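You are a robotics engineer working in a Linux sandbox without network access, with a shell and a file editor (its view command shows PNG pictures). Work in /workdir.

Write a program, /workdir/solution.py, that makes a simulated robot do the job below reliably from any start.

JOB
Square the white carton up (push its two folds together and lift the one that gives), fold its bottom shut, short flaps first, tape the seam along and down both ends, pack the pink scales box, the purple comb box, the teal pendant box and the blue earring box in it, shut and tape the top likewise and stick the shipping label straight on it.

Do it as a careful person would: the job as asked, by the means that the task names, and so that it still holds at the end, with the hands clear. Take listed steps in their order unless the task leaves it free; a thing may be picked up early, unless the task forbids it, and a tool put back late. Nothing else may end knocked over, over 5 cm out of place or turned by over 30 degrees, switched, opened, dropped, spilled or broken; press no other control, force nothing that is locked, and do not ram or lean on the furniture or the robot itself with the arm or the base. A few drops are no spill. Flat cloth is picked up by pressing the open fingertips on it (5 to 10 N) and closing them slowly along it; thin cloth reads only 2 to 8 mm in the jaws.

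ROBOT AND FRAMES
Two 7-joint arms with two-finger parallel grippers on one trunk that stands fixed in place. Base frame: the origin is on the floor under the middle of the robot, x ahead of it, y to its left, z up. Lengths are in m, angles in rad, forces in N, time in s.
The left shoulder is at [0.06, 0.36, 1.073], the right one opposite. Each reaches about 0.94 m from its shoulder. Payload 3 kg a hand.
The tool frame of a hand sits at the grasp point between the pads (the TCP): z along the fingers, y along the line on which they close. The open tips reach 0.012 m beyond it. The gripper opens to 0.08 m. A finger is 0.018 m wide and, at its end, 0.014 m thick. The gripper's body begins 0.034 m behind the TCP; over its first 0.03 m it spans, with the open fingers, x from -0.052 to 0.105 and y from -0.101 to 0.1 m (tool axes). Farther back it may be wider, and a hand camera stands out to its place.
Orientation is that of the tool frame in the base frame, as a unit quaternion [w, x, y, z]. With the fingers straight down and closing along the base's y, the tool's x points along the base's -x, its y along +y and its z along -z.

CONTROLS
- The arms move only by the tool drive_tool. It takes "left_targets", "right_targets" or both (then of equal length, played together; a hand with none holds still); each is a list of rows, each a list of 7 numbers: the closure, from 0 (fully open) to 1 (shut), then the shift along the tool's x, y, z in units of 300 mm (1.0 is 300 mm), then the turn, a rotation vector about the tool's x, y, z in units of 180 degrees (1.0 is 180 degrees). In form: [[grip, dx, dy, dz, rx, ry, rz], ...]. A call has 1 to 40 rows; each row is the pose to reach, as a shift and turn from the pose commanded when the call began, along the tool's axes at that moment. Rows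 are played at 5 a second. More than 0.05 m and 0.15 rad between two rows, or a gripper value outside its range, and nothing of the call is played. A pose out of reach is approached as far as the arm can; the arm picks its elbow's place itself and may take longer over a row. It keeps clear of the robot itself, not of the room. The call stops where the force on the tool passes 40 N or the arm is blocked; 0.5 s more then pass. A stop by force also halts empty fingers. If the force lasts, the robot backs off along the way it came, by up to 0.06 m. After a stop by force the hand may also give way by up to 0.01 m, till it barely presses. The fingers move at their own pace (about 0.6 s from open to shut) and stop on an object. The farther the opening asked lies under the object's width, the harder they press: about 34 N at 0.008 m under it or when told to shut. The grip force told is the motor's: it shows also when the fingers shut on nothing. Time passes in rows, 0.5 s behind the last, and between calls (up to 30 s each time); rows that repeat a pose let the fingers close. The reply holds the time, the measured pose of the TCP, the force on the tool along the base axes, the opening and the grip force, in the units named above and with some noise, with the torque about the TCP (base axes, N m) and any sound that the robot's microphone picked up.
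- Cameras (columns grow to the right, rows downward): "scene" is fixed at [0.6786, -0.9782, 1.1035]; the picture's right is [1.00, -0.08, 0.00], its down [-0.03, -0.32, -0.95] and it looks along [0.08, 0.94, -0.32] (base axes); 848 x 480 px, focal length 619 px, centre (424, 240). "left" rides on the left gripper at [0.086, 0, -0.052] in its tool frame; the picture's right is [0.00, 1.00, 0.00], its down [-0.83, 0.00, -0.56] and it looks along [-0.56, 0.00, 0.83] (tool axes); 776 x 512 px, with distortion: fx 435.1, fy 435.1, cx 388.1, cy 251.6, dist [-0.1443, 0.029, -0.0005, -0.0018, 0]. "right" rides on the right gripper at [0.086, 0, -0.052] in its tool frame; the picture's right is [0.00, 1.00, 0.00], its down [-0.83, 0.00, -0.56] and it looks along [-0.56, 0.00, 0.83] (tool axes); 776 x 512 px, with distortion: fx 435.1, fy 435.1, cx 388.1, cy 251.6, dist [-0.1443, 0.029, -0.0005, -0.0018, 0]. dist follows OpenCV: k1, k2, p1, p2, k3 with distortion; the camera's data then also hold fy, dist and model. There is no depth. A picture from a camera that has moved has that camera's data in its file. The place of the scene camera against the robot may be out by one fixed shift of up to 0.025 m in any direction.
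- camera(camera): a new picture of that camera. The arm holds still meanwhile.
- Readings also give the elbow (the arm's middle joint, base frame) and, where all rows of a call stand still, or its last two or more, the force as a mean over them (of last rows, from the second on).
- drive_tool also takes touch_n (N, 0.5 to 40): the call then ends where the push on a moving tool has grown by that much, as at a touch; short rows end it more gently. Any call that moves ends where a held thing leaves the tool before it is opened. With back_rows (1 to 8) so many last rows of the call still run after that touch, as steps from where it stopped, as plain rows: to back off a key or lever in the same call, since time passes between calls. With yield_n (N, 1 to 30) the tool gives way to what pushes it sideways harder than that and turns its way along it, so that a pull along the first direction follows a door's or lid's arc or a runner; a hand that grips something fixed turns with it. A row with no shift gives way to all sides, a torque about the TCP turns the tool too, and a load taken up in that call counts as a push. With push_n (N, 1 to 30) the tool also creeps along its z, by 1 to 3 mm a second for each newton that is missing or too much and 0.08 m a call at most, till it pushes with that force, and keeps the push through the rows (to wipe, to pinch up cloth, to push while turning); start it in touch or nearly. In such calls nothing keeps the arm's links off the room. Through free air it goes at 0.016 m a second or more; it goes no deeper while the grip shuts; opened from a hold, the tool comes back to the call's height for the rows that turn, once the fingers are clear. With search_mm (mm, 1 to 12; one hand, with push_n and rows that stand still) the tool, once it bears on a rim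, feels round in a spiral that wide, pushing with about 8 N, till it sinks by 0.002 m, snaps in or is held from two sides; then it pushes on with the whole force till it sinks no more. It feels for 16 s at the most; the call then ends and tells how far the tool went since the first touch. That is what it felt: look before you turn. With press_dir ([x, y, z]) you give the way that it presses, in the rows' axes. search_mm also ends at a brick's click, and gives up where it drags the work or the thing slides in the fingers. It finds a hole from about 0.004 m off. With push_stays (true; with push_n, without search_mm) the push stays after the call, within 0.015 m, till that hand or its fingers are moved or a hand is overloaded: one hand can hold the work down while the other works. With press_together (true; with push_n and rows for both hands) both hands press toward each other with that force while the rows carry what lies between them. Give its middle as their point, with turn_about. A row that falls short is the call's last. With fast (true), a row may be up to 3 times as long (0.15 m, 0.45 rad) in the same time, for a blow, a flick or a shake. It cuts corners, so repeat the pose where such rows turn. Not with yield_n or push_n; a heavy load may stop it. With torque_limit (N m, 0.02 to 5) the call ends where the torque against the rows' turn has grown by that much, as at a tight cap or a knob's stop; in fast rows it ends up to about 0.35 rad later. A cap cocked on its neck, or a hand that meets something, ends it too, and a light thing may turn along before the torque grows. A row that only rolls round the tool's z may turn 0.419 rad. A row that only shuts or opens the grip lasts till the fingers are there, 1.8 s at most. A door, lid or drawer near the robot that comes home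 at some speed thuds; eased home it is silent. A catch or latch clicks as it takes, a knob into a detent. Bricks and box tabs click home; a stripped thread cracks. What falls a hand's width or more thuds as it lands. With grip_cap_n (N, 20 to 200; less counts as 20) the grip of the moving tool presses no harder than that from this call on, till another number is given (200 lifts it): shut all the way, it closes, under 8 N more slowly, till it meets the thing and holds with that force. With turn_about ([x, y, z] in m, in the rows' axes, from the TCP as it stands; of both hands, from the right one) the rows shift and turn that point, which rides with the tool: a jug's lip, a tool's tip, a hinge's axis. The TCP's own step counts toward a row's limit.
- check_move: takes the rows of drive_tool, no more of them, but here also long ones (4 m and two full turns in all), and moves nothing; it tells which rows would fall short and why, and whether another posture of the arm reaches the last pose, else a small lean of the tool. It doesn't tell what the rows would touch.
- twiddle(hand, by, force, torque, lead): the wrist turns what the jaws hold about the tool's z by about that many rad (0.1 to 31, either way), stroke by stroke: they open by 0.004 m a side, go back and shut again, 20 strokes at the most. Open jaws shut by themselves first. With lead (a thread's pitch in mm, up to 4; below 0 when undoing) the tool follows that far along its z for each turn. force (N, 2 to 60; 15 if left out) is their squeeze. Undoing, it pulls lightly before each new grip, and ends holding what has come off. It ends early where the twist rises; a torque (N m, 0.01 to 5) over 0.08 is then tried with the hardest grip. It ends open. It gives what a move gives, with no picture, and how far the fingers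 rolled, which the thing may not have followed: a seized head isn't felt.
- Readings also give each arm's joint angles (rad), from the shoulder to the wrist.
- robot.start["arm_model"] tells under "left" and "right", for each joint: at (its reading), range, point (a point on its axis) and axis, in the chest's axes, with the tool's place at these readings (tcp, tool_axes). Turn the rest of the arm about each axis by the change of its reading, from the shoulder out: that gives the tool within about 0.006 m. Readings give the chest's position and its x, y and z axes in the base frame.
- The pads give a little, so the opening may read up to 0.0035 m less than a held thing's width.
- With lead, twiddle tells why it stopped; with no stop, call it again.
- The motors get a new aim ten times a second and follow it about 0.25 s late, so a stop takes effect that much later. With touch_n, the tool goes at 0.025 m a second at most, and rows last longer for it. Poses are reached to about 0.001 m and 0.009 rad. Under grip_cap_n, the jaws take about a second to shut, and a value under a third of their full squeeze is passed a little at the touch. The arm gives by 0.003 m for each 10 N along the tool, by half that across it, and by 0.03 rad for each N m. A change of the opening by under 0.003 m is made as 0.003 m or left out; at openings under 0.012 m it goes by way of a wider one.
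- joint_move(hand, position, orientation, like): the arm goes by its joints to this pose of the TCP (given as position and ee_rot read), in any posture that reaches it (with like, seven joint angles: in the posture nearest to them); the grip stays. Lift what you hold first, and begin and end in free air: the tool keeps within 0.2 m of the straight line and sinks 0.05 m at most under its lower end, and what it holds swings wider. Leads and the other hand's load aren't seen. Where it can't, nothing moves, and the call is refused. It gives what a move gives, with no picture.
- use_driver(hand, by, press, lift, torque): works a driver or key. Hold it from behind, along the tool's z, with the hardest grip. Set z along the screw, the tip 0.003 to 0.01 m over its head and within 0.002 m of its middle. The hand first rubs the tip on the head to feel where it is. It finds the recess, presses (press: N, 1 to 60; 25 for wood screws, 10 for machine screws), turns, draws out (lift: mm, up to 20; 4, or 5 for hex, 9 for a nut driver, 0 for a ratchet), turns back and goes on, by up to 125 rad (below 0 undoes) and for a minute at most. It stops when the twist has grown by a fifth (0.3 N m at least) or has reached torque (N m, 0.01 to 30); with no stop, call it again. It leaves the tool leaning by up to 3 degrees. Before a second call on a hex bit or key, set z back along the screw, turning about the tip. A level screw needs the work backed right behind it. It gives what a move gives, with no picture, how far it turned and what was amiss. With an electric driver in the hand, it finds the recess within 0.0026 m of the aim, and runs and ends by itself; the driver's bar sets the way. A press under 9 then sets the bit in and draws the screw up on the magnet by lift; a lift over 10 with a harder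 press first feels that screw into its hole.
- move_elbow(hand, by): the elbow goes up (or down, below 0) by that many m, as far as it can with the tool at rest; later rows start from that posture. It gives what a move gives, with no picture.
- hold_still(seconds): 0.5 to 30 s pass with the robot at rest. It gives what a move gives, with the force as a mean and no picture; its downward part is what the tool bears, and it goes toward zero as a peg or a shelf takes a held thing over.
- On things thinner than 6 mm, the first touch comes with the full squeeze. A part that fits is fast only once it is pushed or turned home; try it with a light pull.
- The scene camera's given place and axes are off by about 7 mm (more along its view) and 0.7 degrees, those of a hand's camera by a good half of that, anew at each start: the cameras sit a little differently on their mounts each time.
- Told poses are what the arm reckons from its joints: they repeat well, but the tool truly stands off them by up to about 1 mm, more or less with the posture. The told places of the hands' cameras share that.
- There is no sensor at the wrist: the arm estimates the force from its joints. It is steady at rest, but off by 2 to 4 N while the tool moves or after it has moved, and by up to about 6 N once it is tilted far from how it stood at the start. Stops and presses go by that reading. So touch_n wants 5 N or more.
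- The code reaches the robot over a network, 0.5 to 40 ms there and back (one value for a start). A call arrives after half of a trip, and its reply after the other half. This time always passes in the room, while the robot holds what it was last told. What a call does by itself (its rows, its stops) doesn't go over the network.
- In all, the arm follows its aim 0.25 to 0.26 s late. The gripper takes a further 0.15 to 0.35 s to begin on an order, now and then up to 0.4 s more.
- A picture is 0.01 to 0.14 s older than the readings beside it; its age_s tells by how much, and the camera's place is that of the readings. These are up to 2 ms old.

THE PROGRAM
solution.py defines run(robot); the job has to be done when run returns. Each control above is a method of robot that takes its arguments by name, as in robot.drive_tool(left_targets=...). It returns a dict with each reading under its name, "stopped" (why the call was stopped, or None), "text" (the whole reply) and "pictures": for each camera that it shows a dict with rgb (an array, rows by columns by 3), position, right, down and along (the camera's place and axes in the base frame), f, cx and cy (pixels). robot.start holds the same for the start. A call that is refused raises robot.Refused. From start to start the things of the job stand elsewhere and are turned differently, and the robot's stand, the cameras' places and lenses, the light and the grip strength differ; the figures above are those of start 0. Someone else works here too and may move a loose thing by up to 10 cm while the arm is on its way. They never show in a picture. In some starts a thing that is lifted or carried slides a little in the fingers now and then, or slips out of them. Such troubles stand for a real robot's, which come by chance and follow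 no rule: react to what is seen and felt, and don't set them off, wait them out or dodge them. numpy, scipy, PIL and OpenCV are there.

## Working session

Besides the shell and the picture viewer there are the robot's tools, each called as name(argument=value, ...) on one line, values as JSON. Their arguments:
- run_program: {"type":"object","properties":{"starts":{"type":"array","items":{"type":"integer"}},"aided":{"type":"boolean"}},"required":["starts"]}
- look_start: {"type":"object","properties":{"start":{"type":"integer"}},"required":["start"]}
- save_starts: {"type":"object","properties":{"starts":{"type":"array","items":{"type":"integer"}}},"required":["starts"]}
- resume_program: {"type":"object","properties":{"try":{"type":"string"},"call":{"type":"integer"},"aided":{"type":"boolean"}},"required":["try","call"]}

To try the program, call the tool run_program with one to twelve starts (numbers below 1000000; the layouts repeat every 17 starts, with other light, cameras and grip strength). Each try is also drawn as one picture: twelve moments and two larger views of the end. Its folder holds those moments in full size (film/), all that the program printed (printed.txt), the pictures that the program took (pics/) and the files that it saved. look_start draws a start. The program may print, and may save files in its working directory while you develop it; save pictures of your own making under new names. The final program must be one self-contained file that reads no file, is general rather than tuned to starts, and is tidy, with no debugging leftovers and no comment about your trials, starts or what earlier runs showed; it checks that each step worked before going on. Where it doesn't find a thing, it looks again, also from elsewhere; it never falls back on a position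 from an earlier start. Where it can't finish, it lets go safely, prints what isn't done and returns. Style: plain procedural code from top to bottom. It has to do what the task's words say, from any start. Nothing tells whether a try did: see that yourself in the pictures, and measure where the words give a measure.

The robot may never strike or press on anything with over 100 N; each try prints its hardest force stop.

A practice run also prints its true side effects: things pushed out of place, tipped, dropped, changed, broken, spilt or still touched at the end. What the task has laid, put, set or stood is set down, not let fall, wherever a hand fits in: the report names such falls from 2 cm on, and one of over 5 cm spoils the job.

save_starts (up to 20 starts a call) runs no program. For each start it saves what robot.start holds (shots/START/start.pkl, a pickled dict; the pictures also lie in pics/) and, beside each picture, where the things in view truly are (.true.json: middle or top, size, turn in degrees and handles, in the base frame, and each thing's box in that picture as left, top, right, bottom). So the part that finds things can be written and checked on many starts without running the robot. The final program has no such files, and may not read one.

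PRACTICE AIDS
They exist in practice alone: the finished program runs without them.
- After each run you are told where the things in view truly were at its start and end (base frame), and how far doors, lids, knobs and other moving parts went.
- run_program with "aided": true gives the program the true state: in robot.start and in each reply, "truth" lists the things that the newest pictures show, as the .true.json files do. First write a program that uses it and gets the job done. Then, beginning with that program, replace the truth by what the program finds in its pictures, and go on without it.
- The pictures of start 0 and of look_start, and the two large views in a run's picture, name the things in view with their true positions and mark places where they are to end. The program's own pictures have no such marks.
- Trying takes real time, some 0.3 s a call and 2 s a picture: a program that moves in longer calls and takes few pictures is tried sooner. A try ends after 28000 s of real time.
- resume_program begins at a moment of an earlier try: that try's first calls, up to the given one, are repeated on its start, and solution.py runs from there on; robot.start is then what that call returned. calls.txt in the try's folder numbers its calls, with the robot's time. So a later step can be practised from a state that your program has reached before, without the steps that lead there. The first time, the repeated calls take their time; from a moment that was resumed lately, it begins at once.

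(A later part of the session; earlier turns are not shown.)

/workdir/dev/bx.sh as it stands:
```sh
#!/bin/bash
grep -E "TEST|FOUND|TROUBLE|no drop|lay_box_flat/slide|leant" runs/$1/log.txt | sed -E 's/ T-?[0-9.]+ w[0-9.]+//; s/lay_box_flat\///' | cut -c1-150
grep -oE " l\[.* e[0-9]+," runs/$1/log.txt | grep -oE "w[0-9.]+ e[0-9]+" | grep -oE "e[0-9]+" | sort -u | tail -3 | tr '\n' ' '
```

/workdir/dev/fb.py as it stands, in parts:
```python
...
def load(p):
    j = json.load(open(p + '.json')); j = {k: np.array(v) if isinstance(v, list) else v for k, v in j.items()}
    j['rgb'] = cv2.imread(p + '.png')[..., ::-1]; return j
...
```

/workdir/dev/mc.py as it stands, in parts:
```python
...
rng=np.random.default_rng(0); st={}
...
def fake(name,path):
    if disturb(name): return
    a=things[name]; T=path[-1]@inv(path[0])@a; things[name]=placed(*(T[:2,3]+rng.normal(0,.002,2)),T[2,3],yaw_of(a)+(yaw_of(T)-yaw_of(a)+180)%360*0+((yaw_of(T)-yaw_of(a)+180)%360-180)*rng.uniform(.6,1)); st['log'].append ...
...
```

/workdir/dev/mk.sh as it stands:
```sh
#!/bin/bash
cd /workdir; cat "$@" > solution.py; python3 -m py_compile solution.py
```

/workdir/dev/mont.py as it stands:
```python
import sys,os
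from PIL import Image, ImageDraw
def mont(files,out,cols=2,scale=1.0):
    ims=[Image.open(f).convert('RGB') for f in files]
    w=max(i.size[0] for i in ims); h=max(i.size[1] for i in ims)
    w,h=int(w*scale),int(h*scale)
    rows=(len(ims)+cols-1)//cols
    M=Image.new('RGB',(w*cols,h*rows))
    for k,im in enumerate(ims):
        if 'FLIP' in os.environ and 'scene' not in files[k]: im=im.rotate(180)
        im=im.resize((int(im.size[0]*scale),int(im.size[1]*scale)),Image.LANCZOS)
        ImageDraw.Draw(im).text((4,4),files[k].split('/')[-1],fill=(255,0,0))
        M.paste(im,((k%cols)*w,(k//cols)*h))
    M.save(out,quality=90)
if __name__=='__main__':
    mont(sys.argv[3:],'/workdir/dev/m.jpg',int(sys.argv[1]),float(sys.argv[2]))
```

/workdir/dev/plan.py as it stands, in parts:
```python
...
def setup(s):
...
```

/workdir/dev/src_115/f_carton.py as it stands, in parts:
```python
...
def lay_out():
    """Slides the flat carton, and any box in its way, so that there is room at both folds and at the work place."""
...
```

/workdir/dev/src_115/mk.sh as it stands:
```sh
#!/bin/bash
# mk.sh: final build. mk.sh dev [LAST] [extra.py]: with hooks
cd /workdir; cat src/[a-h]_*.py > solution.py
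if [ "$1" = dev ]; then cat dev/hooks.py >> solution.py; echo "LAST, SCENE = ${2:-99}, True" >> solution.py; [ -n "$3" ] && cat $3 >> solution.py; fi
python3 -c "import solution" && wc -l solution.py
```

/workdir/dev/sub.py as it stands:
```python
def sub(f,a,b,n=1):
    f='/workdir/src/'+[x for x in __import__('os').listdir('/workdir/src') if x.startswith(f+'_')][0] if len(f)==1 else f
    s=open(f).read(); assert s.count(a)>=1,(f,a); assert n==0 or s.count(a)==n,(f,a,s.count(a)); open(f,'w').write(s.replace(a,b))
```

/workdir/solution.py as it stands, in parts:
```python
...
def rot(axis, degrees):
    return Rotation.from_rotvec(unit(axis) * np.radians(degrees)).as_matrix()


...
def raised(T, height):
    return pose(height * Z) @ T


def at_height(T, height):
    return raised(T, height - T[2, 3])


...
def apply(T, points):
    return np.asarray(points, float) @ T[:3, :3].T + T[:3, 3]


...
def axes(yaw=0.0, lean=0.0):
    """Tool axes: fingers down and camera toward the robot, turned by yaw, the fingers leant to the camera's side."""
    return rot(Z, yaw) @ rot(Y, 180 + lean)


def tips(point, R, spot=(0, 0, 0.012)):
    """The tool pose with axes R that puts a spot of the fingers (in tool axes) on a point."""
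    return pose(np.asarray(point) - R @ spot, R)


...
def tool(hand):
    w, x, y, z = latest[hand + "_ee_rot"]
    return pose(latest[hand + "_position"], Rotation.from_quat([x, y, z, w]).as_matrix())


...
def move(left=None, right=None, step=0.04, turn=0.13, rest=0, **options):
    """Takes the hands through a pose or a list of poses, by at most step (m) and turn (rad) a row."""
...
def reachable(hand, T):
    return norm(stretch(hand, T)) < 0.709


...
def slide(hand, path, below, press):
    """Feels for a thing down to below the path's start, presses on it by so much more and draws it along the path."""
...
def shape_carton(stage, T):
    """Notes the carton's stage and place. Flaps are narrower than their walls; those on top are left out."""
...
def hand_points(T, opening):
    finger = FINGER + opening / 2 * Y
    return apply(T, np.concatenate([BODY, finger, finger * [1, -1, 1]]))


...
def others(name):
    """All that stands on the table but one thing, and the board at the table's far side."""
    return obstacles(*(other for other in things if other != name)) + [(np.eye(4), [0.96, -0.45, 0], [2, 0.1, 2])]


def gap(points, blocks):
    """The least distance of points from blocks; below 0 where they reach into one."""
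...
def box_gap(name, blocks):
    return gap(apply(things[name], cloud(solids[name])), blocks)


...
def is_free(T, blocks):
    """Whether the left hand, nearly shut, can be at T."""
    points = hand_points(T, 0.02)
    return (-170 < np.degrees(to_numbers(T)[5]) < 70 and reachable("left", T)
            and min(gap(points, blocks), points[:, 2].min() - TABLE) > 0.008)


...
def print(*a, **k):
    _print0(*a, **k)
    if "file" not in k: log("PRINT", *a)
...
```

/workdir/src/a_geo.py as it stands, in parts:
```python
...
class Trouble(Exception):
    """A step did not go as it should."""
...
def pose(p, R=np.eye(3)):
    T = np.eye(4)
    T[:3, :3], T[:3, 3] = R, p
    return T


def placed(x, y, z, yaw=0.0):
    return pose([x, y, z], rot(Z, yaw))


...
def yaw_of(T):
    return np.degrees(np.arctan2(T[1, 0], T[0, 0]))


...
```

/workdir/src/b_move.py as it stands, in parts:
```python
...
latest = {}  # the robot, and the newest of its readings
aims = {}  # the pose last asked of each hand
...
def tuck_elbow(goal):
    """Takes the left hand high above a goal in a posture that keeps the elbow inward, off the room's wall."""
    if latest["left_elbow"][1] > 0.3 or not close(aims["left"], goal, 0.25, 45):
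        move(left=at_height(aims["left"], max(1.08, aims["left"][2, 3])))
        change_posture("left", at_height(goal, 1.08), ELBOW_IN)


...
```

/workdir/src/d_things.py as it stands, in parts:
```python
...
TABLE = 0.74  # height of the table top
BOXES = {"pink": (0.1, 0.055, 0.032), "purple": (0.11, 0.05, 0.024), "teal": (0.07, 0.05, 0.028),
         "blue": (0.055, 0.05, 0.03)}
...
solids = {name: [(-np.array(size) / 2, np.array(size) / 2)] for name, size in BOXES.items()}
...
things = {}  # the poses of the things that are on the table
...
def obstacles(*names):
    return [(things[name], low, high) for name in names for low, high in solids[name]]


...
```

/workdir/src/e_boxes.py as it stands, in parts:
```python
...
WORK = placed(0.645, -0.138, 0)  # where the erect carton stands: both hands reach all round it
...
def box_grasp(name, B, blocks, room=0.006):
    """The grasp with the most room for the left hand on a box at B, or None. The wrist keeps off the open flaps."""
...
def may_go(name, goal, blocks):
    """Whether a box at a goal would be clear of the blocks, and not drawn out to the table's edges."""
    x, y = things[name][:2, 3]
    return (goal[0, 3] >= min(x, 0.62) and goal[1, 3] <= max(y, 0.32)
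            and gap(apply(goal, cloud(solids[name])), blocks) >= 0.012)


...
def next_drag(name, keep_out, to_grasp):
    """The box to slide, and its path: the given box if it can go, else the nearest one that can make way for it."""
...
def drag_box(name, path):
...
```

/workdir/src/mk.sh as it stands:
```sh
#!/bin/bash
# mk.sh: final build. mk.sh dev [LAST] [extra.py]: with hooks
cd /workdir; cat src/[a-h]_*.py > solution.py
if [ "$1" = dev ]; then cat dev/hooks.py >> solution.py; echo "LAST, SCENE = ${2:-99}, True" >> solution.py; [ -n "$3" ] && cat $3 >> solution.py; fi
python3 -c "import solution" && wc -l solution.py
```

```bash
cd /workdir && dev/bx.sh 121_start69
```

```text
#### TEST pink side
FOUND pink box [0.675 0.049 0.774] tilt 22 xz -0.37 ([0.677, 0.049, 0.771], -100.0, 18)
248 t543 slide:229 l[681, 93, 814] F[-1, 1, -2] e34,124 TOUCH
249 t546 slide:232 l[689, 152, 813] F[-2, 1, -1] e37,125
FOUND pink box [0.674 0.048 0.774] tilt 22 xz -0.37 ([0.678, 0.048, 0.771], -100.0, 18)
259 t576 slide:229 l[681, 92, 814] F[1, -1, 0] e36,124 TOUCH
260 t579 slide:232 l[688, 152, 813] F[0, 1, -2] e39,125
FOUND pink box [0.674 0.048 0.774] tilt 22 xz -0.37 ([0.678, 0.048, 0.771], -100.0, 18)
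269 t608 slide:229 l[680, 93, 813] F[1, 1, 2] e37,123 TOUCH
270 t611 slide:232 l[686, 151, 811] F[-2, 1, -2] e40,124
FOUND pink box [0.674 0.046 0.774] tilt 22 xz -0.37 ([0.677, 0.046, 0.77], -100.0, 17)
281 t642 slide:229 l[680, 90, 813] F[1, 0, 0] e38,123 TOUCH
282 t644 slide:232 l[686, 150, 812] F[0, 0, -1] e41,124
FOUND pink box [0.673 0.045 0.774] tilt 22 xz -0.37 ([0.677, 0.045, 0.77], -100.0, 17)
292 t675 slide:229 l[678, 90, 812] F[1, 1, -3] e39,122 TOUCH
293 t678 slide:232 l[684, 149, 811] F[1, 0, -2] e42,123
FOUND pink box [0.673 0.044 0.774] tilt 22 xz -0.37 ([0.677, 0.044, 0.77], -99.0, 17)
302 t708 slide:229 l[678, 88, 813] F[0, 0, -2] e40,122 TOUCH
303 t710 slide:232 l[684, 148, 811] F[0, 0, -2] e43,122
#### TEST teal end
317 t744 find_fallen/travel:221 l[695, 128, 899] F[-2, 0, -3] e46,121 the left forearm leant on something, up to 25 N stops so far: 1 stopped in row 3
TROUBLE the arm stopped: stopped in row 3 (left hand): the arm was blocked; the commanded pose is now the measured one
PRINT TROUBLE teal end the arm stopped: stopped in row 3 (left hand): the arm was blocked; the commanded pose is now the measured one
e44 e45 e46 
```

```bash
cd /workdir && grep "^[0-9]" runs/121_start69/log.txt | grep -v settle | grep " l\[" | sed -E 's/^([0-9]+) t[0-9]+ ([^:]*):[0-9]+ l\[([0-9]+), (-?[0-9]+), ([0-9]+)\].* e([0-9]+),([0-9]+).*/\1 \2 \3,\4,\5 e\6,\7/' | sed -n '14,50p' | paste - - | column -t
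```

```text
bash: column: command not found
```

```bash
cd /workdir && grep "^[0-9]" runs/121_start69/log.txt | grep -v "settle\|grip" | grep " l\[" | sed -E 's/^([0-9]+) t[0-9]+ ([^:]*):[0-9]+ l\[([0-9]+), (-?[0-9]+), ([0-9]+)\].* e([0-9]+),([0-9]+).*/\1 \2 \3,\4,\5 e\6,\7/' | sed -n '8,40p' | paste - - 
```

```text
226 drag_box/slide 829,172,784 e24,108	227 drag_box/slide 789,192,784 e21,114
228 pick_box/drag_box 789,192,831 e21,117	229 locate/travel 740,192,980 e20,126
232 hover/travel 805,169,807 e22,114	234 drop_test/pick_box 806,170,798 e22,113
235 drop_test/pick_box 806,169,763 e22,111	237 drop_test/travel 636,34,818 e23,128
239 drop_test 594,41,846 e24,131	241 find_fallen/travel 580,49,980 e29,136
243 find_fallen/travel 580,240,980 e34,138	245 find_fallen/travel 700,120,980 e29,131
247 lay_box_flat/travel 681,93,837 e35,126	248 lay_box_flat/slide 681,93,814 e34,124
249 lay_box_flat/slide 689,152,813 e37,125	250 drop_test/lay_box_flat 688,153,864 e37,128
251 find_fallen/travel 579,50,980 e29,136	253 find_fallen/travel 578,240,980 e34,138
256 find_fallen/travel 700,120,980 e30,131	258 lay_box_flat/travel 681,92,836 e36,125
259 lay_box_flat/slide 681,92,814 e36,124	260 lay_box_flat/slide 688,152,813 e39,125
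261 drop_test/lay_box_flat 687,153,863 e39,127	262 find_fallen/travel 579,50,980 e30,136
264 find_fallen/travel 580,240,981 e34,138	266 find_fallen/travel 699,120,980 e30,131
268 lay_box_flat/travel 680,92,837 e37,125	269 lay_box_flat/slide 680,93,813 e37,123
270 lay_box_flat/slide 686,151,811 e40,124	271 drop_test/lay_box_flat 686,151,861 e40,127
272 find_fallen/travel 579,50,979 e30,136	275 find_fallen/travel 580,240,979 e34,138
277 find_fallen/travel 699,120,980 e31,131	
```

```bash
cd /workdir && PYTHONPATH=dev python3 - <<'E'
from sub import sub
sub('b','def tuck_elbow(goal):','def tuck_elbow(goal, limit=0.3):')
sub('b','if latest["left_elbow"][1] > 0.3 or','if latest["left_elbow"][1] > limit or')
sub('e','''    pulls = [placed(*top, facing + turn) for turn in (0, 180, 30, -30, 150, -150, 60, -60, 120, -120, 90, -90)]
    pulls = [P for spared in (blocks, obstacles("carton", "label"))  # at need, it shoves another box along
             for P in pulls if may_go(name, pose(0.07 * P[:3, 0]) @ B, spared)]
''','''    if 0.1 < B[2, 2] < 0.99:  # it leans, and is drawn off what it leans on
        far, turns = 0.04, (0, 30, -30, 60, -60, 90, -90)
    else:
        far, turns = 0.07, (0, 180, 30, -30, 150, -150, 60, -60, 120, -120, 90, -90)
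    pulls = [P for spared in (blocks, obstacles("carton", "label"))  # at need, it shoves another box along
             for P in (placed(*top, facing + turn) for turn in turns) if may_go(name, pose(far * P[:3, 0]) @ B, spared)]
''')
sub('e','for x in (0.007, 0.037, 0.067)]','for x in (0.007, far / 2, far)]')
sub('e','''        things[name] = placed(*B[:2, 3], TABLE + BOXES[name][2] / 2, yaw_of(B))
''','''        things[name] = placed(*B[:2, 3], TABLE + BOXES[name][2] / 2, yaw_of(B))
        tuck_elbow(aims["left"], 0.2)
''')
E
awk 'length>120' src/*.py; src/mk.sh dev 6 dev/x_box.py
```

```text
1657 solution.py
```

resume_program(try="102_start69", call=207, aided=true)

```text
start 69: the program ran to its end; ended at 1577 s after 451 calls; force stops 0; side effects: parcel earring was dropped, not set down; purple comb box was let fall 3 cm into its place; blue earring box was let fall 6 cm into its place; picture: runs/122_start69/film.png
truly, at the start (base frame, m): white carton middle [0.72, -0.195, 0.742], turned -86.0 degrees; pink scales box middle [0.758, 0.228, 0.756], turned -58.0 degrees; white carton inside top [0.676, -0.198, 0.828], turned -86.0 degrees; purple comb box middle [0.76, 0.058, 0.752], turned -134.0 degrees; teal pendant box middle [0.657, 0.129, 0.754], turned 80.0 degrees; blue earring box middle [0.901, 0.206, 0.755], turned -23.0 degrees; shipping label middle [0.899, 0.033, 0.815], turned -85.0 degrees; white carton back bottom flap middle [0.638, -0.371, 0.752], turned to 0.0 degrees (shut 90.0, open 0.0); white carton front bottom flap middle [0.627, -0.201, 0.742], turned to 0.0 degrees (shut 90.0, open 0.0); white carton right bottom flap middle [0.645, -0.406, 0.745], turned to -0.0 degrees (shut 90.0, open 0.0);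 white carton left bottom flap middle [0.628, -0.166, 0.749], turned to 0.0 degrees (shut 90.0, open 0.0); white carton back wall middle [0.732, -0.364, 0.752], turned to 178.0 degrees (shut 90.0, open 0.0); white carton right wall middle [0.734, -0.4, 0.745], turned to 2.0 degrees (shut 90.0, open 0.0); white carton left wall middle [0.718, -0.16, 0.749], turned to 2.0 degrees (shut 90.0, open 0.0); white carton back top flap middle [0.826, -0.358, 0.752], turned to 0.0 degrees (shut 90.0, open 0.0); white carton right top flap middle [0.824, -0.393, 0.745], turned to -0.0 degrees (shut 90.0, open 0.0)
truly, at the end (base frame, m): 
truly, parts that move: white carton back bottom flap turns from 90 (shut) to 0 (open) degrees: 0 at the start, 0 to 90.2 on the way, 90.2 at the end; white carton front bottom flap turns from 90 (shut) to 0 (open) degrees: 0 at the start, 0 to 90.2 on the way, 90.2 at the end; white carton right bottom flap turns from 90 (shut) to 0 (open) degrees: -0 at the start, -0 to 90 on the way, 90 at the end; white carton left bottom flap turns from 90 (shut) to 0 (open) degrees: 0 at the start, 0 to 90.6 on the way, 90.6 at the end; white carton back wall turns from 90 (shut) to 0 (open) degrees: 178 at the start, 88.1 to 178 on the way, 88.1 at the end; white carton right wall turns from 90 (shut) to 0 (open) degrees: 2 at the start, 2 to 91.9 on the way, 91.9 at the end; white carton left wall turns from 90 (shut) to 0 (open) degrees: 2 at the start, 2 to 91.9 on the way, 91.9 at the end; white carton back top flap turns from 90 (shut) to 0 (open) degrees: 0 at the start, 0 to 0.5 on the way, 0.5 at the end
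TROUBLE purple end there is no room to take the purple box
TROUBLE purple on there is no room to take the purple box
TROUBLE purple side there is no room to take the purple box
```

```bash
cd /workdir && dev/bx.sh 122_start69; grep -m4 change_posture runs/122_start69/log.txt | cut -c1-120
```

```text
#### TEST pink side
FOUND pink box [0.662 0.057 0.774] tilt 22 xz -0.37 ([0.664, 0.057, 0.772], -103.0, 19)
254 t551 slide:229 l[668, 86, 815] F[-1, 2, 0] e24,126 TOUCH
255 t553 slide:232 l[661, 54, 814] F[-1, 1, -2] e23,125
FOUND pink box [0.661 0.053 0.774] tilt 22 xz -0.37 ([0.664, 0.053, 0.771], -102.0, 18)
267 t588 slide:229 l[663, 84, 815] F[0, -1, 1] e24,124 TOUCH
268 t590 slide:232 l[640, 60, 814] F[1, 0, -3] e23,125
FOUND pink box [0.656 0.049 0.774] tilt 22 xz -0.37 ([0.659, 0.049, 0.77], -101.0, 17)
280 t625 slide:229 l[655, 80, 813] F[-1, -1, -2] e24,124 TOUCH
281 t627 slide:232 l[636, 56, 812] F[0, 1, 0] e23,125
FOUND pink box [0.654 0.046 0.756] tilt 0 xz 0.00 ([0.656, 0.046, 0.756], -100.0, 0)
#### TEST teal end
FOUND teal box [0.631 0.136 0.765] tilt 90 xz 0.00 ([0.633, 0.136, 0.765], -161.0, 90)
311 t704 slide:229 l[633, 140, 805] F[-2, 1, 1] e23,128 TOUCH
312 t706 slide:232 l[643, 201, 804] F[-1, 1, 0] e26,128
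FOUND teal box [0.648 0.173 0.765] tilt 90 xz 0.00 ([0.65, 0.172, 0.765], -158.0, 90)
325 t736 slide:229 l[647, 176, 804] F[1, 1, -1] e24,129 TOUCH
326 t739 slide:232 l[624, 235, 802] F[0, 1, -1] e27,130
FOUND teal box [0.634 0.209 0.754] tilt 0 xz 0.00 ([0.636, 0.209, 0.754], -158.0, 180)
#### TEST purple side near
FOUND purple box [ 0.756 -0.028  0.752] tilt 0 xz 0.00 ([0.758, -0.027, 0.752], -4.0, 0)
#### TEST pink on
no drop pose
FOUND pink box [0.654 0.085 0.756] tilt 0 xz 0.00 ([0.655, 0.085, 0.756], -123.0, 0)
#### TEST teal side near
FOUND teal box [ 0.667 -0.006  0.765] tilt 90 xz 0.00 ([0.669, -0.006, 0.765], 79.0, 90)
419 t988 slide:229 l[667, -2, 805] F[-3, 3, 4] e18,124 TOUCH
420 t991 slide:232 l[645, 56, 804] F[0, -1, 4] e21,127
FOUND teal box [0.65  0.044 0.765] tilt 90 xz 0.00 ([0.651, 0.044, 0.765], 62.0, 90)
433 t1022 slide:229 l[655, 46, 805] F[2, -2, -2] e23,121 TOUCH
434 t1024 slide:232 l[704, 80, 804] F[0, 0, 3] e24,117
FOUND teal box [0.7   0.078 0.765] tilt 90 xz 0.00 ([0.702, 0.078, 0.765], 62.0, 90)
447 t1054 slide:229 l[711, 77, 805] F[0, 1, 0] e15,122 TOUCH
448 t1056 slide:232 l[773, 81, 805] F[-2, -1, 1] e16,119
FOUND teal box [0.744 0.089 0.765] tilt 90 xz 0.00 ([0.746, 0.089, 0.765], 61.0, 90)
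459 t1080 slide:229 l[754, 84, 805] F[0, 0, 0] e20,121 TOUCH
460 t1083 slide:232 l[808, 54, 803] F[0, 1, -2] e19,116
FOUND teal box [0.743 0.089 0.765] tilt 90 xz 0.00 ([0.746, 0.089, 0.765], 61.0, 90)
472 t1111 slide:229 l[752, 84, 804] F[0, 0, -1] e20,121 TOUCH
473 t1114 slide:232 l[806, 54, 803] F[0, 1, -2] e20,116
FOUND teal box [0.744 0.09  0.765] tilt 90 xz 0.00 ([0.746, 0.09, 0.765], 61.0, 90)
487 t1141 slide:229 l[753, 86, 805] F[0, 2, -2] e20,122 TOUCH
488 t1144 slide:232 l[807, 53, 803] F[0, 0, -3] e19,116
#### TEST purple end
TROUBLE there is no room to take the purple box
PRINT TROUBLE purple end there is no room to take the purple box
#### TEST blue on
no drop pose
FOUND blue box [0.838 0.205 0.755] tilt 0 xz 0.00 ([0.84, 0.206, 0.755], -24.0, 0)
#### TEST blue side near
FOUND blue box [ 0.691 -0.019  0.763] tilt 22 xz 0.00 ([0.688, -0.016, 0.771], -138.0, 30)
572 t1349 slide:229 l[698, -27, 807] F[1, 1, -1] e14,118 TOUCH
573 t1351 slide:232 l[678, 1, 806] F[0, 0, 0] e14,120
FOUND blue box [0.665 0.006 0.763] tilt 22 xz 0.00 ([0.668, 0.006, 0.765], -138.0, 29)
584 t1377 slide:229 l[673, -6, 805] F[1, -1, -2] e12,120 TOUCH
585 t1379 slide:232 l[651, 20, 804] F[2, 1, -2] e13,122
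FOUND blue box [0.669 0.002 0.755] tilt 0 xz 0.00 ([0.671, 0.003, 0.755], -135.0, 0)
#### TEST pink end near
no drop pose
FOUND pink box [0.639 0.186 0.756] tilt 0 xz 0.00 ([0.64, 0.186, 0.756], -127.0, 0)
#### TEST blue end
FOUND blue box [0.676 0.113 0.768] tilt 90 xz -1.00 ([0.678, 0.113, 0.767], -4.0, 90)
641 t1542 slide:229 l[669, 107, 810] F[0, -1, 0] e23,122 TOUCH
642 t1545 slide:232 l[616, 70, 808] F[-1, 2, -1] e22,125
FOUND blue box [0.641 0.106 0.755] tilt 0 xz 0.00 None
#### TEST purple on
TROUBLE there is no room to take the purple box
PRINT TROUBLE purple on there is no room to take the purple box
#### TEST purple side
TROUBLE there is no room to take the purple box
PRINT TROUBLE purple side there is no room to take the purple box
e7 e8 e9 251 t542 tuck_elbow/change_posture:189 l[700, 119, 1080] F[-1, 1, -2] T-0.17 w0.0 e23,132 r[580, -480, 1081] F[1, 0, 0] 
265 t579 tuck_elbow/change_posture:189 l[700, 120, 1080] F[0, 0, -1] T-0.07 w0.0 e23,132 r[580, -480, 1081] F[0, 0, 0] T
278 t616 tuck_elbow/change_posture:189 l[700, 120, 1081] F[0, 1, -2] T-0.11 w0.0 e23,132 r[580, -480, 1081] F[1, 0, 1] T
291 t651 tuck_elbow/change_posture:189 l[700, 120, 1080] F[0, 0, -1] T-0.12 w0.0 e22,131 r[580, -479, 1081] F[1, 0, 0] T
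```

```bash
cd /workdir && PYTHONPATH=dev python3 - <<'E'
from sub import sub
sub('e','''        slide("left", path, 0.02, 0.0015)
        move(left=raised(aims["left"], 0.05))
''','''        if move(left=raised(path[0], -0.02), step=0.002, touch_n=5):
            move(left=[at_height(T, aims["left"][2, 3]) for T in path], step=0.0025, push_n=8)
        aims["left"] = tool("left")
        move(left=raised(aims["left"], 0.05))
''')
sub('e','for x in (0.007, far / 2, far)]','for x in (0.005, far / 2, far)]')
E
src/mk.sh; ls runs/122_start69/*trouble*.json; cat > dev/np.py <<'E'
import sys, json, glob, time; sys.path.insert(0, '/workdir')
from solution import *
import solution as S
j = json.load(open(sorted(glob.glob('/workdir/runs/122_start69/*left_trouble.json'))[0]))
latest["chest position"] = np.array([0, 0, 1.073])
things.update({k: np.array(v) for k, v in j['things'].items()}); shape_carton("open", things["carton"])
for k, v in things.items(): print(k, v[:3, 3].round(3), round(yaw_of(v)))
name = 'purple'; B = things[name]; blocks = others(name); length, _, height = BOXES[name]
print('gap', box_gap(name, blocks))
out = []
for across in (0, -0.012, 0.012):
  for lean, tilt in ((0, 0), (-15, 0), (20, 0), (-30, 0), (0, -15), (0, 15), (-25, -15), (-25, 15), (40, 0), (-40, 0)):
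    for end in (0, -1, 1):
      for yaw in (0, -30, 30, -60, 60, -90, -120, -150, 90):
        T = tips(apply(B, [end * (length / 2 - 0.022), across, height / 2]), axes(yaw, lean) @ rot(X, tilt), (-0.009 * np.sign(lean), 0.024 * np.sign(tilt), 0.012))
        out.append((round(gap(hand_points(T, 0.02), blocks), 4), reachable("left", T), is_free(T, blocks), across, lean, tilt, end, yaw))
for o in sorted(out, reverse=True)[:10]: print(o)
E
python3 dev/np.py
```

```text
1525 solution.py
runs/122_start69/v075_left_trouble.json
runs/122_start69/v110_left_trouble.json
runs/122_start69/v112_left_trouble.json
carton [ 0.642 -0.141  0.792] 0
gun [ 0.838 -0.619  0.769] -22
label [0.896 0.033 0.815] 5
pink [0.639 0.187 0.756] -127
purple [ 0.757 -0.027  0.752] -4
teal [0.752 0.185 0.754] -90
blue [0.899 0.206 0.755] -26
gap -0.00100237594599778
(np.float64(0.0125), np.True_, np.False_, 0, -40, 0, -1, -90)
(np.float64(0.0124), np.True_, np.True_, 0.012, -25, -15, -1, -90)
(np.float64(0.0122), np.True_, np.True_, 0.012, -25, 15, -1, -90)
(np.float64(0.0119), np.True_, np.True_, 0.012, -30, 0, -1, -90)
(np.float64(0.0105), np.True_, np.False_, 0.012, -40, 0, -1, -90)
(np.float64(0.0087), np.True_, np.True_, 0.012, -30, 0, -1, -120)
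(np.float64(0.0086), np.True_, np.True_, 0, -30, 0, -1, -90)
(np.float64(0.0064), np.True_, np.False_, 0.012, -25, -15, 0, -90)
(np.float64(0.0056), np.True_, np.False_, 0.012, -25, -15, 0, -120)
(np.float64(0.0055), np.True_, np.False_, 0.012, -25, -15, -1, -120)
```

```bash
cd /workdir && PYTHONPATH=dev python3 - <<'E'
from sub import sub
sub('e','''    for _ in range(10):
        grasp = box_grasp(name, things[name], others(name))
        if grasp is None:
            drag_box(*next_drag(name, [], True))
''','''    low, high = solids["carton"][0]
    beside = [(things["carton"], low - 0.035, high + 0.035)]  # here only a leaning hand gets at a box
    for _ in range(10):
        grasp = box_grasp(name, things[name], others(name))
        if grasp is None:
            drag_box(*(next_drag(name, beside, False) if box_gap(name, beside) < 0 else next_drag(name, [], True)))
''')
E
src/mk.sh; cat dev/mc.py | head -60
```

```text
1527 solution.py
import sys; sys.path.insert(0,'/workdir/dev')
from plan import *
import plan
rng=np.random.default_rng(0); st={}
def disturb(name):
    if name!=st['who']: return False
    st['who']=None
    for _ in range(200):
        a,d=rng.uniform(0,2*np.pi),rng.uniform(.05,.1); B=things[name]; T=placed(B[0,3]+d*np.cos(a),B[1,3]+d*np.sin(a),B[2,3],yaw_of(B)+rng.uniform(-15,15))
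        bl=[b for b in others(name) if not (b[0] is things['label'] and b[1][2]>-0.01)]
        if all(gap(apply(between(B,T,s),cloud(solids[name])),bl)>0.002 for s in (.3,.6,1)) and T[0,3]>0.58 and T[0,3]<0.9 and T[1,3]<0.43:
            things[name]=T; st['log'].append('moved %s %s'%(name,T[:2,3].round(3))); return True
    return False
def fake(name,path):
    if disturb(name): return
    a=things[name]; T=path[-1]@inv(path[0])@a; things[name]=placed(*(T[:2,3]+rng.normal(0,.002,2)),T[2,3],yaw_of(a)+(yaw_of(T)-yaw_of(a)+180)%360*0+((yaw_of(T)-yaw_of(a)+180)%360-180)*rng.uniform(.6,1)); st['log'].append('drag %s %s'%(name,things[name][:2,3].round(3))); st['n']+=1
vt.drag_box=fake
def trial(s,seed):
    global rng; rng=np.random.default_rng([s,seed]); setup(s); st.update(who=list(BOXES)[seed%4],log=[],n=0)
    try: lay_out()
    except Done: pass
    shape_carton('open',WORK@placed(*rng.normal(0,.003,2),0))
    for n in BOXES:
        for i in range(10):
            if box_grasp(n,things[n],others(n)) is None: fake(*next_drag(n,[],True))
            elif not disturb(n): break
        else: raise Trouble('loop '+n)
        del things[n]
if __name__=='__main__':
  part=int(sys.argv[1]); N=int(sys.argv[2]); bad=tot=drags=0; t00=time.time()
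  for s in range(17):
    for seed in range(N):
        if (s+seed)%2!=part: continue
        tot+=1
        try: trial(s,seed)
        except Trouble as e:
            bad+=1; print(s,seed,e,st['log'],flush=True); pickle.dump((dict(things),dict(solids)),open('dev/mc_%d_%d.pkl'%(s,seed),'wb'))
        drags+=st['n']
  print('bad',bad,'of',tot,'drags',drags,'time %.0f'%(time.time()-t00))
```

```bash
cd /workdir && head -20 dev/plan.py | cut -c1-200; cat > dev/mc2.py <<'E'
import sys; sys.path.insert(0,'/workdir/dev')
from mc import *
import mc
def plan_pick(n, new):
    low, high = solids["carton"][0]; beside = [(things["carton"], low - 0.035, high + 0.035)]
    for i in range(10):
        if box_grasp(n,things[n],others(n)) is not None: return
        fake(*(next_drag(n, beside, False) if new and box_gap(n, beside) < 0 else next_drag(n, [], True)))
    raise Trouble('loop '+n)
def trial2(s,seed,new):
    mc.rng=rng=np.random.default_rng([s,seed]); setup(s); st.update(who=None,log=[],n=0)
    try: lay_out()
    except Done: pass
    shape_carton('open',WORK@placed(*rng.normal(0,.003,2),0))
    for k,n in enumerate(BOXES):
        plan_pick(n,new)
        if k==seed%4:
            for _ in range(1000):
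                things[n]=placed(rng.uniform(.58,.8),rng.uniform(-.03,.03),things[n][2,3],rng.uniform(-180,180))
                if box_gap(n,others(n))>-0.001: break
            st['log'].append('fell %s %s %.0f'%(n,things[n][:2,3].round(3),yaw_of(things[n]))); plan_pick(n,new); return
        del things[n]
new=int(sys.argv[1]); bad=tot=0; t0=time.time()
for s in range(17):
    for seed in range(4):
        tot+=1
        try: trial2(s,seed,new)
        except Trouble as e:
            bad+=1; print(s,seed,e,st['log'][-4:],flush=True); pickle.dump((dict(things),dict(solids)),open('dev/mc2_%d_%d_%d.pkl'%(new,s,seed),'wb'))
print('bad',bad,'of',tot,'time %.0f'%(time.time()-t0))
E
export OMP_NUM_THREADS=1; (timeout 560 python3 dev/mc2.py 0 > dev/mc2_0.txt 2>&1 &); timeout 560 python3 dev/mc2.py 1 > dev/mc2_1.txt 2>&1; sleep 5; cut -c1-230 dev/mc2_0.txt dev/mc2_1.txt
```

```text
from vt import *
NM={"pink": "pink scales box", "purple": "purple comb box", "teal": "teal pendant box", "blue": "blue earring box", "gun": "teal tape gun", "label": "shipping label"}
import vt
latest['chest position']=np.array([0,0,1.073])
def setup(s):
    T={}
    for k in (s,s+17,s+34):
        if k<37: T={**truthof(k),**T}
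    things.clear(); c=T['white carton']; shape_carton('flat',placed(*c['centre'],c['yaw']+90)@pose([0,-.085,0]))
    for k,n in NM.items():
        if n in T: things[k]=placed(*T[n]['centre'],T[n]['yaw']+90*(k=='label'))
    G=pickle.load(open('dev/guns.pkl','rb')) if os.path.exists('dev/guns.pkl') else {}
    if s not in G:
        best=(None,0)
        for k in (s,s+17):
            r=search([shot(k,'right')],models['gun'],np.array([.78,-.52,TABLE+.029]),0.14,np.arange(-27,28,9),0.008)
            if r[1]>best[1]: best=r
        G[s]=best; pickle.dump(G,open('dev/guns.pkl','wb'))
    things['gun']=G[s][0]
def fake(name,path):
2 0 there is no room to take the pink box ['drag purple [0.621 0.114]', 'fell pink [0.64  0.009] 22', 'drag blue [0.692 0.221]']
8 0 there is no room to take the pink box ['drag pink [0.65  0.187]', 'fell pink [ 0.661 -0.02 ] -172', 'drag purple [0.627 0.193]', 'drag blue [0.769 0.178]']
8 2 there is no room to take the teal box ['drag pink [0.653 0.188]', 'drag purple [0.626 0.114]', 'fell teal [0.662 0.014] -6', 'drag blue [0.772 0.221]']
10 3 there is no room to take the blue box ['drag pink [0.624 0.124]', 'drag purple [0.691 0.107]', 'drag purple [0.694 0.124]', 'fell blue [ 0.777 -0.007] -83']
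13 3 there is no room to take the blue box ['drag pink [0.627 0.094]', 'drag purple [0.646 0.079]', 'drag purple [0.644 0.079]', 'fell blue [ 0.785 -0.014] 43']
14 1 there is no room to take the purple box ['drag purple [0.665 0.099]', 'fell purple [ 0.771 -0.022] 164']
bad 6 of 68 time 473
8 0 there is no room to take the pink box ['drag pink [0.65  0.187]', 'fell pink [ 0.661 -0.02 ] -172', 'drag purple [0.627 0.193]', 'drag blue [0.769 0.178]']
8 2 there is no room to take the teal box ['drag pink [0.653 0.188]', 'drag purple [0.626 0.114]', 'fell teal [0.662 0.014] -6', 'drag blue [0.772 0.221]']
10 3 there is no room to take the blue box ['drag pink [0.624 0.124]', 'drag purple [0.691 0.107]', 'drag purple [0.694 0.124]', 'fell blue [ 0.777 -0.007] -83']
13 3 there is no room to take the blue box ['drag pink [0.625 0.072]', 'drag pink [0.627 0.094]', 'drag purple [0.666 0.119]', 'fell blue [ 0.785 -0.014] 43']
14 1 there is no room to take the purple box ['drag purple [0.665 0.099]', 'fell purple [ 0.771 -0.022] 164']
bad 5 of 68 time 521
```

```bash
cd /workdir && cat > dev/np2.py <<'E'
import sys, pickle; sys.path.insert(0, '/workdir')
from solution import *
latest["chest position"] = np.array([0, 0, 1.073])
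for f, name in (('8_0', 'pink'), ('8_2', 'teal'), ('10_3', 'blue'), ('13_3', 'blue'), ('14_1', 'purple')):
    t, s = pickle.load(open('dev/mc2_1_%s.pkl' % f, 'rb')); things.clear(); things.update(t); solids.update(s)
    print(f, ' '.join('%s%s/%d' % (k, v[:2, 3].round(3), round(yaw_of(v))) for k, v in things.items() if k not in ('gun',)))
    B = things[name]; blocks = others(name); length, _, height = BOXES[name]; out = []
    for across in (0, -0.012, 0.012):
      for lean, tilt in ((0, 0), (-15, 0), (20, 0), (-30, 0), (0, -15), (0, 15), (-25, -15), (-25, 15), (40, 0), (30, 0)):
        for end in (0, -1, 1):
          for yaw in (0, -30, 30, -60, 60, -90, -120, -150, 90, 120, -180):
            T = tips(apply(B, [end * (length / 2 - 0.022), across, height / 2]), axes(yaw, lean) @ rot(X, tilt), (-0.009 * np.sign(lean), 0.024 * np.sign(tilt), 0.012))
            out.append((float(round(gap(hand_points(T, 0.02), blocks), 4)), bool(reachable("left", T)), bool(is_free(T, blocks)), across, lean, tilt, end, yaw))
    print('  free', sum(o[2] for o in out), [o[3:] for o in out if o[2]][:6]); print('  best', sorted(out, reverse=True)[:3])
E
python3 dev/np2.py
```

```text
8_0 carton[ 0.64  -0.142]/0 pink[ 0.661 -0.02 ]/-172 purple[0.627 0.193]/15 teal[0.729 0.29 ]/44 blue[0.769 0.178]/-94 label[0.75  0.044]/-7
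  free 0 []
  best [(0.0073, True, False, -0.012, -25, -15, 1, -90), (0.0031, True, False, 0, -25, -15, 1, -90), (0.0012, True, False, 0, -25, -15, 0, -90)]
8_2 carton[ 0.642 -0.136]/0 teal[0.662 0.014]/-6 blue[0.772 0.221]/-94 label[0.75  0.044]/-7
  free 0 []
  best [(0.001, True, False, 0.012, -25, -15, -1, -60), (0.0008, True, False, 0, -25, -15, -1, -60), (-0.001, True, False, 0.012, 0, 0, 1, -60)]
10_3 carton[ 0.643 -0.138]/0 blue[ 0.777 -0.007]/-83 label[0.83 0.07]/0
  free 0 []
  best [(0.0003, True, False, 0.012, 0, 15, -1, 90), (0.0003, False, False, 0.012, 0, 0, -1, 90), (-0.0003, False, False, 0.012, 0, 15, -1, -120)]
13_3 carton[ 0.652 -0.135]/0 blue[ 0.785 -0.014]/43 label[0.83 0.07]/0
  free 0 []
  best [(0.0018, False, False, -0.012, 20, 0, 0, 90), (-0.0019, False, False, -0.012, 20, 0, 1, 90), (-0.002, False, False, -0.012, 20, 0, -1, 90)]
14_1 carton[ 0.646 -0.138]/0 purple[ 0.771 -0.022]/164 teal[0.797 0.194]/31 blue[0.71  0.233]/7 label[0.83 0.07]/0
  free 0 []
  best [(0.0018, False, False, -0.012, 0, -15, -1, 90), (0.0012, True, False, 0, -25, -15, 1, -90), (-0.0015, False, False, 0.012, -25, 15, -1, -180)]
```

```bash
cd /workdir && sed -i 's#lay_box_flat/slide|#/lay_box_flat:|#' dev/bx.sh && sed -i 's#| sed -E#| grep -v ", 8[4-9][0-9]\\] F" | sed -E#; s#s/lay_box_flat\\///#s/drop_test.lay_box_flat//#' dev/bx.sh; cat dev/bx.sh | head -2; src/mk.sh dev 6 dev/x_box.py
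```

```text
#!/bin/bash
grep -E "TEST|FOUND|TROUBLE|no drop|/lay_box_flat:|leant" runs/$1/log.txt | grep -v ", 8[4-9][0-9]\] F" | sed -E 's/ T-?[0-9.]+ w[0-9.]+//; s/drop_test.lay_box_flat//' | cut -c1-150
1661 solution.py
```

resume_program(try="102_start69", call=207, aided=true)

```text
start 69: the program crashed; ended at 850 s after 164 calls; force stops 1, the hardest at 40 N; side effects: parcel comb was dropped, not set down; parcel pendant was dropped, not set down; purple comb box was let fall 6 cm into its place; teal pendant box was let fall 6 cm into its place; picture: runs/123_start69/film.png
truly, at the start (base frame, m): white carton middle [0.72, -0.195, 0.742], turned -86.0 degrees; pink scales box middle [0.758, 0.228, 0.756], turned -58.0 degrees; white carton inside top [0.676, -0.198, 0.828], turned -86.0 degrees; purple comb box middle [0.76, 0.058, 0.752], turned -134.0 degrees; teal pendant box middle [0.657, 0.129, 0.754], turned 80.0 degrees; blue earring box middle [0.901, 0.206, 0.755], turned -23.0 degrees; shipping label middle [0.899, 0.033, 0.815], turned -85.0 degrees; white carton back bottom flap middle [0.638, -0.371, 0.752], turned to 0.0 degrees (shut 90.0, open 0.0); white carton front bottom flap middle [0.627, -0.201, 0.742], turned to 0.0 degrees (shut 90.0, open 0.0); white carton right bottom flap middle [0.645, -0.406, 0.745], turned to -0.0 degrees (shut 90.0, open 0.0); white carton left bottom flap middle [0.628, -0.166, 0.749], turned to 0.0 degrees (shut 90.0, open 0.0); white carton back wall middle [0.732, -0.364, 0.752], turned to 178.0 degrees (shut 90.0, open 0.0); white carton right wall middle [0.734, -0.4, 0.745], turned to 2.0 degrees (shut 90.0, open 0.0); white carton left wall middle [0.718, -0.16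, 0.749], turned to 2.0 degrees (shut 90.0, open 0.0); white carton back top flap middle [0.826, -0.358, 0.752], turned to 0.0 degrees (shut 90.0, open 0.0); white carton right top flap middle [0.824, -0.393, 0.745], turned to -0.0 degrees (shut 90.0, open 0.0)
truly, at the end (base frame, m): white carton middle [0.648, -0.056, 0.792], turned -1.0 degrees; pink scales box middle [0.705, 0.082, 0.756], turned -125.0 degrees; purple comb box middle [0.759, -0.031, 0.752], turned -6.0 degrees; teal pendant box middle [0.66, -0.018, 0.754], turned 5.0 degrees; shipping label middle [0.899, 0.033, 0.815], turned -85.0 degrees; white carton front top flap middle [0.648, -0.056, 0.886], turned to 0.8 degrees (shut 90.0, open 0.0); white carton front bottom flap middle [0.647, -0.099, 0.742], turned to 90.2 degrees (shut 90.0, open 0.0); white carton right wall middle [0.765, -0.145, 0.792], turned to 91.9 degrees (shut 90.0, open 0.0); white carton right top flap middle [0.765, -0.145, 0.882], turned to 0.0 degrees (shut 90.0, open 0.0); white carton left bottom flap middle [0.565, -0.142, 0.746], turned to 90.6 degrees (shut 90.0, open 0.0); white carton left wall middle [0.522, -0.139, 0.792], turned to 91.9 degrees (shut 90.0, open 0.0); white carton left top flap middle [0.522, -0.139, 0.882], turned to 0.1 degrees (shut 90.0, open 0.0); white carton back bottom flap middle [0.64, -0.186, 0.742], turned to 90.2 degrees (shut 90.0, open 0.0); white carton back wall middle [0.638, -0.229, 0.792], turned to 88.1 degrees (shut 90.0, open 0.0); white carton back top flap middle [0.638, -0.229, 0.886], turned to 0.5 degrees (shut 90.0, open 0.0); label feeder middle [0.925, 0.036, 0.777], turned -85.0 degrees
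truly, parts that move: white carton back bottom flap turns from 90 (shut) to 0 (open) degrees: 0 at the start, 0 to 90.2 on the way, 90.2 at the end; white carton front bottom flap turns from 90 (shut) to 0 (open) degrees: 0 at the start, 0 to 90.2 on the way, 90.2 at the end; white carton right bottom flap turns from 90 (shut) to 0 (open) degrees: -0 at the start, -0 to 90 on the way, 90 at the end; white carton left bottom flap turns from 90 (shut) to 0 (open) degrees: 0 at the start, 0 to 90.6 on the way, 90.6 at the end; white carton back wall turns from 90 (shut) to 0 (open) degrees: 178 at the start, 88.1 to 178 on the way, 88.1 at the end; white carton right wall turns from 90 (shut) to 0 (open) degrees: 2 at the start, 2 to 91.9 on the way, 91.9 at the end; white carton left wall turns from 90 (shut) to 0 (open) degrees: 2 at the start, 2 to 91.9 on the way, 91.9 at the end; white carton back top flap turns from 90 (shut) to 0 (open) degrees: 0 at the start, 0 to 0.5 on the way, 0.5 at the end
TROUBLE pink side the arm stopped: stopped in row 8 (left hand): the force on the tool passed its limit at 40 N (the readings are from after the stop); the commanded pose is now the measured one
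TROUBLE teal side near the arm stopped: stopped in row 3 (left hand): the arm was blocked (forearm on something outside); the commanded pose is now the measured one
Traceback (most recent call last):
  File "solution.py", line 1655, in drop_test
    travel(CARRY, left=T); grip(left=0.08); move(left=aims["left"] @ pose(-0.05 * Z), step=0.01)
                                            ~~~~^^^^^^^^^^^^^^^^^^^^^^^^^^^^^^^^^^^^^^^^^^^^^^^^
  File "solution.py", line 163, in move
    return drive({hand: path + path[-1:] * rest for hand, path in paths.items()}, **options)
  File "solution.py", line 149, in drive
    raise Trouble(f"the arm stopped: {stop or 'a pose is out of reach'}")
<run_path>.Trouble: the arm stopped: stopped in row 3 (left hand): the arm was blocked (forearm on something outside); the commanded pose is now the measured one

During handling of the above exception, another exception occurred:

Traceback (most recent call last):
  File "solution.py", line 1615, in run
    step()
    ~~~~^^
  File "solution.py", line 1658, in drop_test
    log("TROUBLE", e); print("TROUBLE", name, kind, e); grip(left=0.08); snap("left", "trouble"); assert "blocked" not in str(e)
                                                                                                         ^^^^^^^^^^^^^^^^^^^^^^^
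AssertionError
```

```bash
cd /workdir && dev/bx.sh 123_start69 | cut -c1-110; grep -oE " l\[[^r]* e[0-9]+," runs/123_start69/log.txt | grep -oE "e[0-9]+,$" | tr -d 'e,' | sort -n | tail -1
```

```text
#### TEST pink side
FOUND pink box [0.671 0.05  0.774] tilt 22 xz -0.37 ([0.674, 0.051, 0.771], -105.0, 18)
263 t567 :740 l[675, 85, 817] F[1, -1, -1] e24,123 TOUCH
264 t569 :741 l[665, 72, 812] F[1, 0, -2] e24,123 stops so far: 1, the hardest at 40 N stopped in row 8 (left 
TROUBLE the arm stopped: stopped in row 8 (left hand): the force on the tool passed its limit at 40 N (the rea
PRINT TROUBLE pink side the arm stopped: stopped in row 8 (left hand): the force on the tool passed its limit 
#### TEST teal end
FOUND teal box [0.619 0.085 0.775] tilt 45 xz -0.71 ([0.622, 0.084, 0.773], 149.0, 30)
286 t629 :740 l[633, 80, 818] F[1, -1, -2] e21,128 stops so far: 1, the hardest at 40 N TOUCH
287 t632 :741 l[634, 109, 811] F[2, 1, 8] e23,128 stops so far: 1, the hardest at 40 N
FOUND teal box [0.615 0.107 0.754] tilt 0 xz 0.00 ([0.617, 0.107, 0.754], 148.0, 0)
#### TEST purple side near
FOUND purple box [ 0.757 -0.031  0.752] tilt 0 xz 0.00 ([0.759, -0.031, 0.752], -6.0, 0)
#### TEST pink on
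no drop pose
FOUND pink box [0.704 0.081 0.756] tilt 0 xz 0.00 ([0.705, 0.082, 0.756], -125.0, 0)
#### TEST teal side near
369 t849 drop_test:1655 l[654, 10, 835] F[2, 2, -3] e46,113 the left forearm leant on something, up to 24 N st
TROUBLE the arm stopped: stopped in row 3 (left hand): the arm was blocked (forearm on something outside); the
PRINT TROUBLE teal side near the arm stopped: stopped in row 3 (left hand): the arm was blocked (forearm on so
370 t850 drop_test/grip:173 l[654, 10, 835] F[2, 2, -3] e46,113 the left forearm leant on something, up to 8 N
e44 e46 e5 
46
```

```bash
cd /workdir && grep -B8 -A4 "^264 " runs/123_start69/log.txt | cut -c1-260; grep -B3 -A2 "^368 " runs/123_start69/log.txt | cut -c1-200; ls runs/123_start69/*trouble*.png; f=$(ls runs/123_start69/*trouble*.png | head -1); n=$(basename $f | cut -c2-4); python3 dev/mont.py 2 0.7 runs/123_start69/v$(printf %03d $((10#$n-1)))_*.png $f
```

```text
FOUND pink box [0.671 0.05  0.774] tilt 22 xz -0.37 ([0.674, 0.051, 0.771], -105.0, 18)
260 t556 lay_box_flat/tuck_elbow:199 l[700, 120, 1080] F[0, -2, -2] T-0.04 w0.0 e30,133
     = C[.646 -.052 .792] y1.0 t90 fb=90 lw=92
261 t558 tuck_elbow/change_posture:189 l[700, 119, 1080] F[2, 0, -2] T0.18 w0.0 e23,132 r[580, -480, 1080] F[0, 0, 0] T0.13 w69.9 e-37,139
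262 t564 lay_box_flat/travel:221 l[674, 84, 837] F[-2, 0, -2] T-0.07 w0.0 e25,124
     = C[.646 -.052 .792] y1.0 t90 Bb=90 fb=90 lw=92
263 t567 drop_test/lay_box_flat:740 l[675, 85, 817] F[1, -1, -1] T0.02 w0.0 e24,123 TOUCH
     = pink[.674 .05 .771] y-105.0 t18
264 t569 drop_test/lay_box_flat:741 l[665, 72, 812] F[1, 0, -2] T0.03 w0.0 e24,123 stops so far: 1, the hardest at 40 N stopped in row 8 (left hand): the force on the tool passed its limit at 40 N (the readings are from after the stop); the commanded pose is n
     = pink[.668 .04 .756] y-100.0 t0
TROUBLE the arm stopped: stopped in row 8 (left hand): the force on the tool passed its limit at 40 N (the readings are from after the stop); the commanded pose is now the measured one
PRINT TROUBLE pink side the arm stopped: stopped in row 8 (left hand): the force on the tool passed its limit at 40 N (the readings are from after the stop); the commanded pose is now the measured one
265 t570 drop_test/grip:173 l[665, 72, 813] F[1, 0, -2] T0.03 w79.7 e24,123 stops so far: 1, the hardest at 40 N
     = teal[.616 .106 .754] y148.0 t0
367 t846 drop_test/travel:221 l[658, 0, 826] F[1, 0, -3] T-0.16 w49.0 e44,112 stops so far: 1, the hardest at 40 N
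     = teal[.652 -.004 .825] y23.0 t59
368 t848 drop_test/grip:173 l[658, 0, 826] F[1, 0, -2] T-0.16 w80.0 e44,112 stops so far: 1, the hardest at 40 N
     = teal[.66 -.018 .754] y5.0 t0
369 t849 drop_test:1655 l[654, 10, 835] F[2, 2, -3] T-0.07 w80.0 e46,113 the left forearm leant on something, up to 24 N stops so far: 2, the hardest at 40 N stopped in row 3 (left hand): the arm was 
runs/123_start69/v015_left_trouble.png
runs/123_start69/v040_left_trouble.png
```

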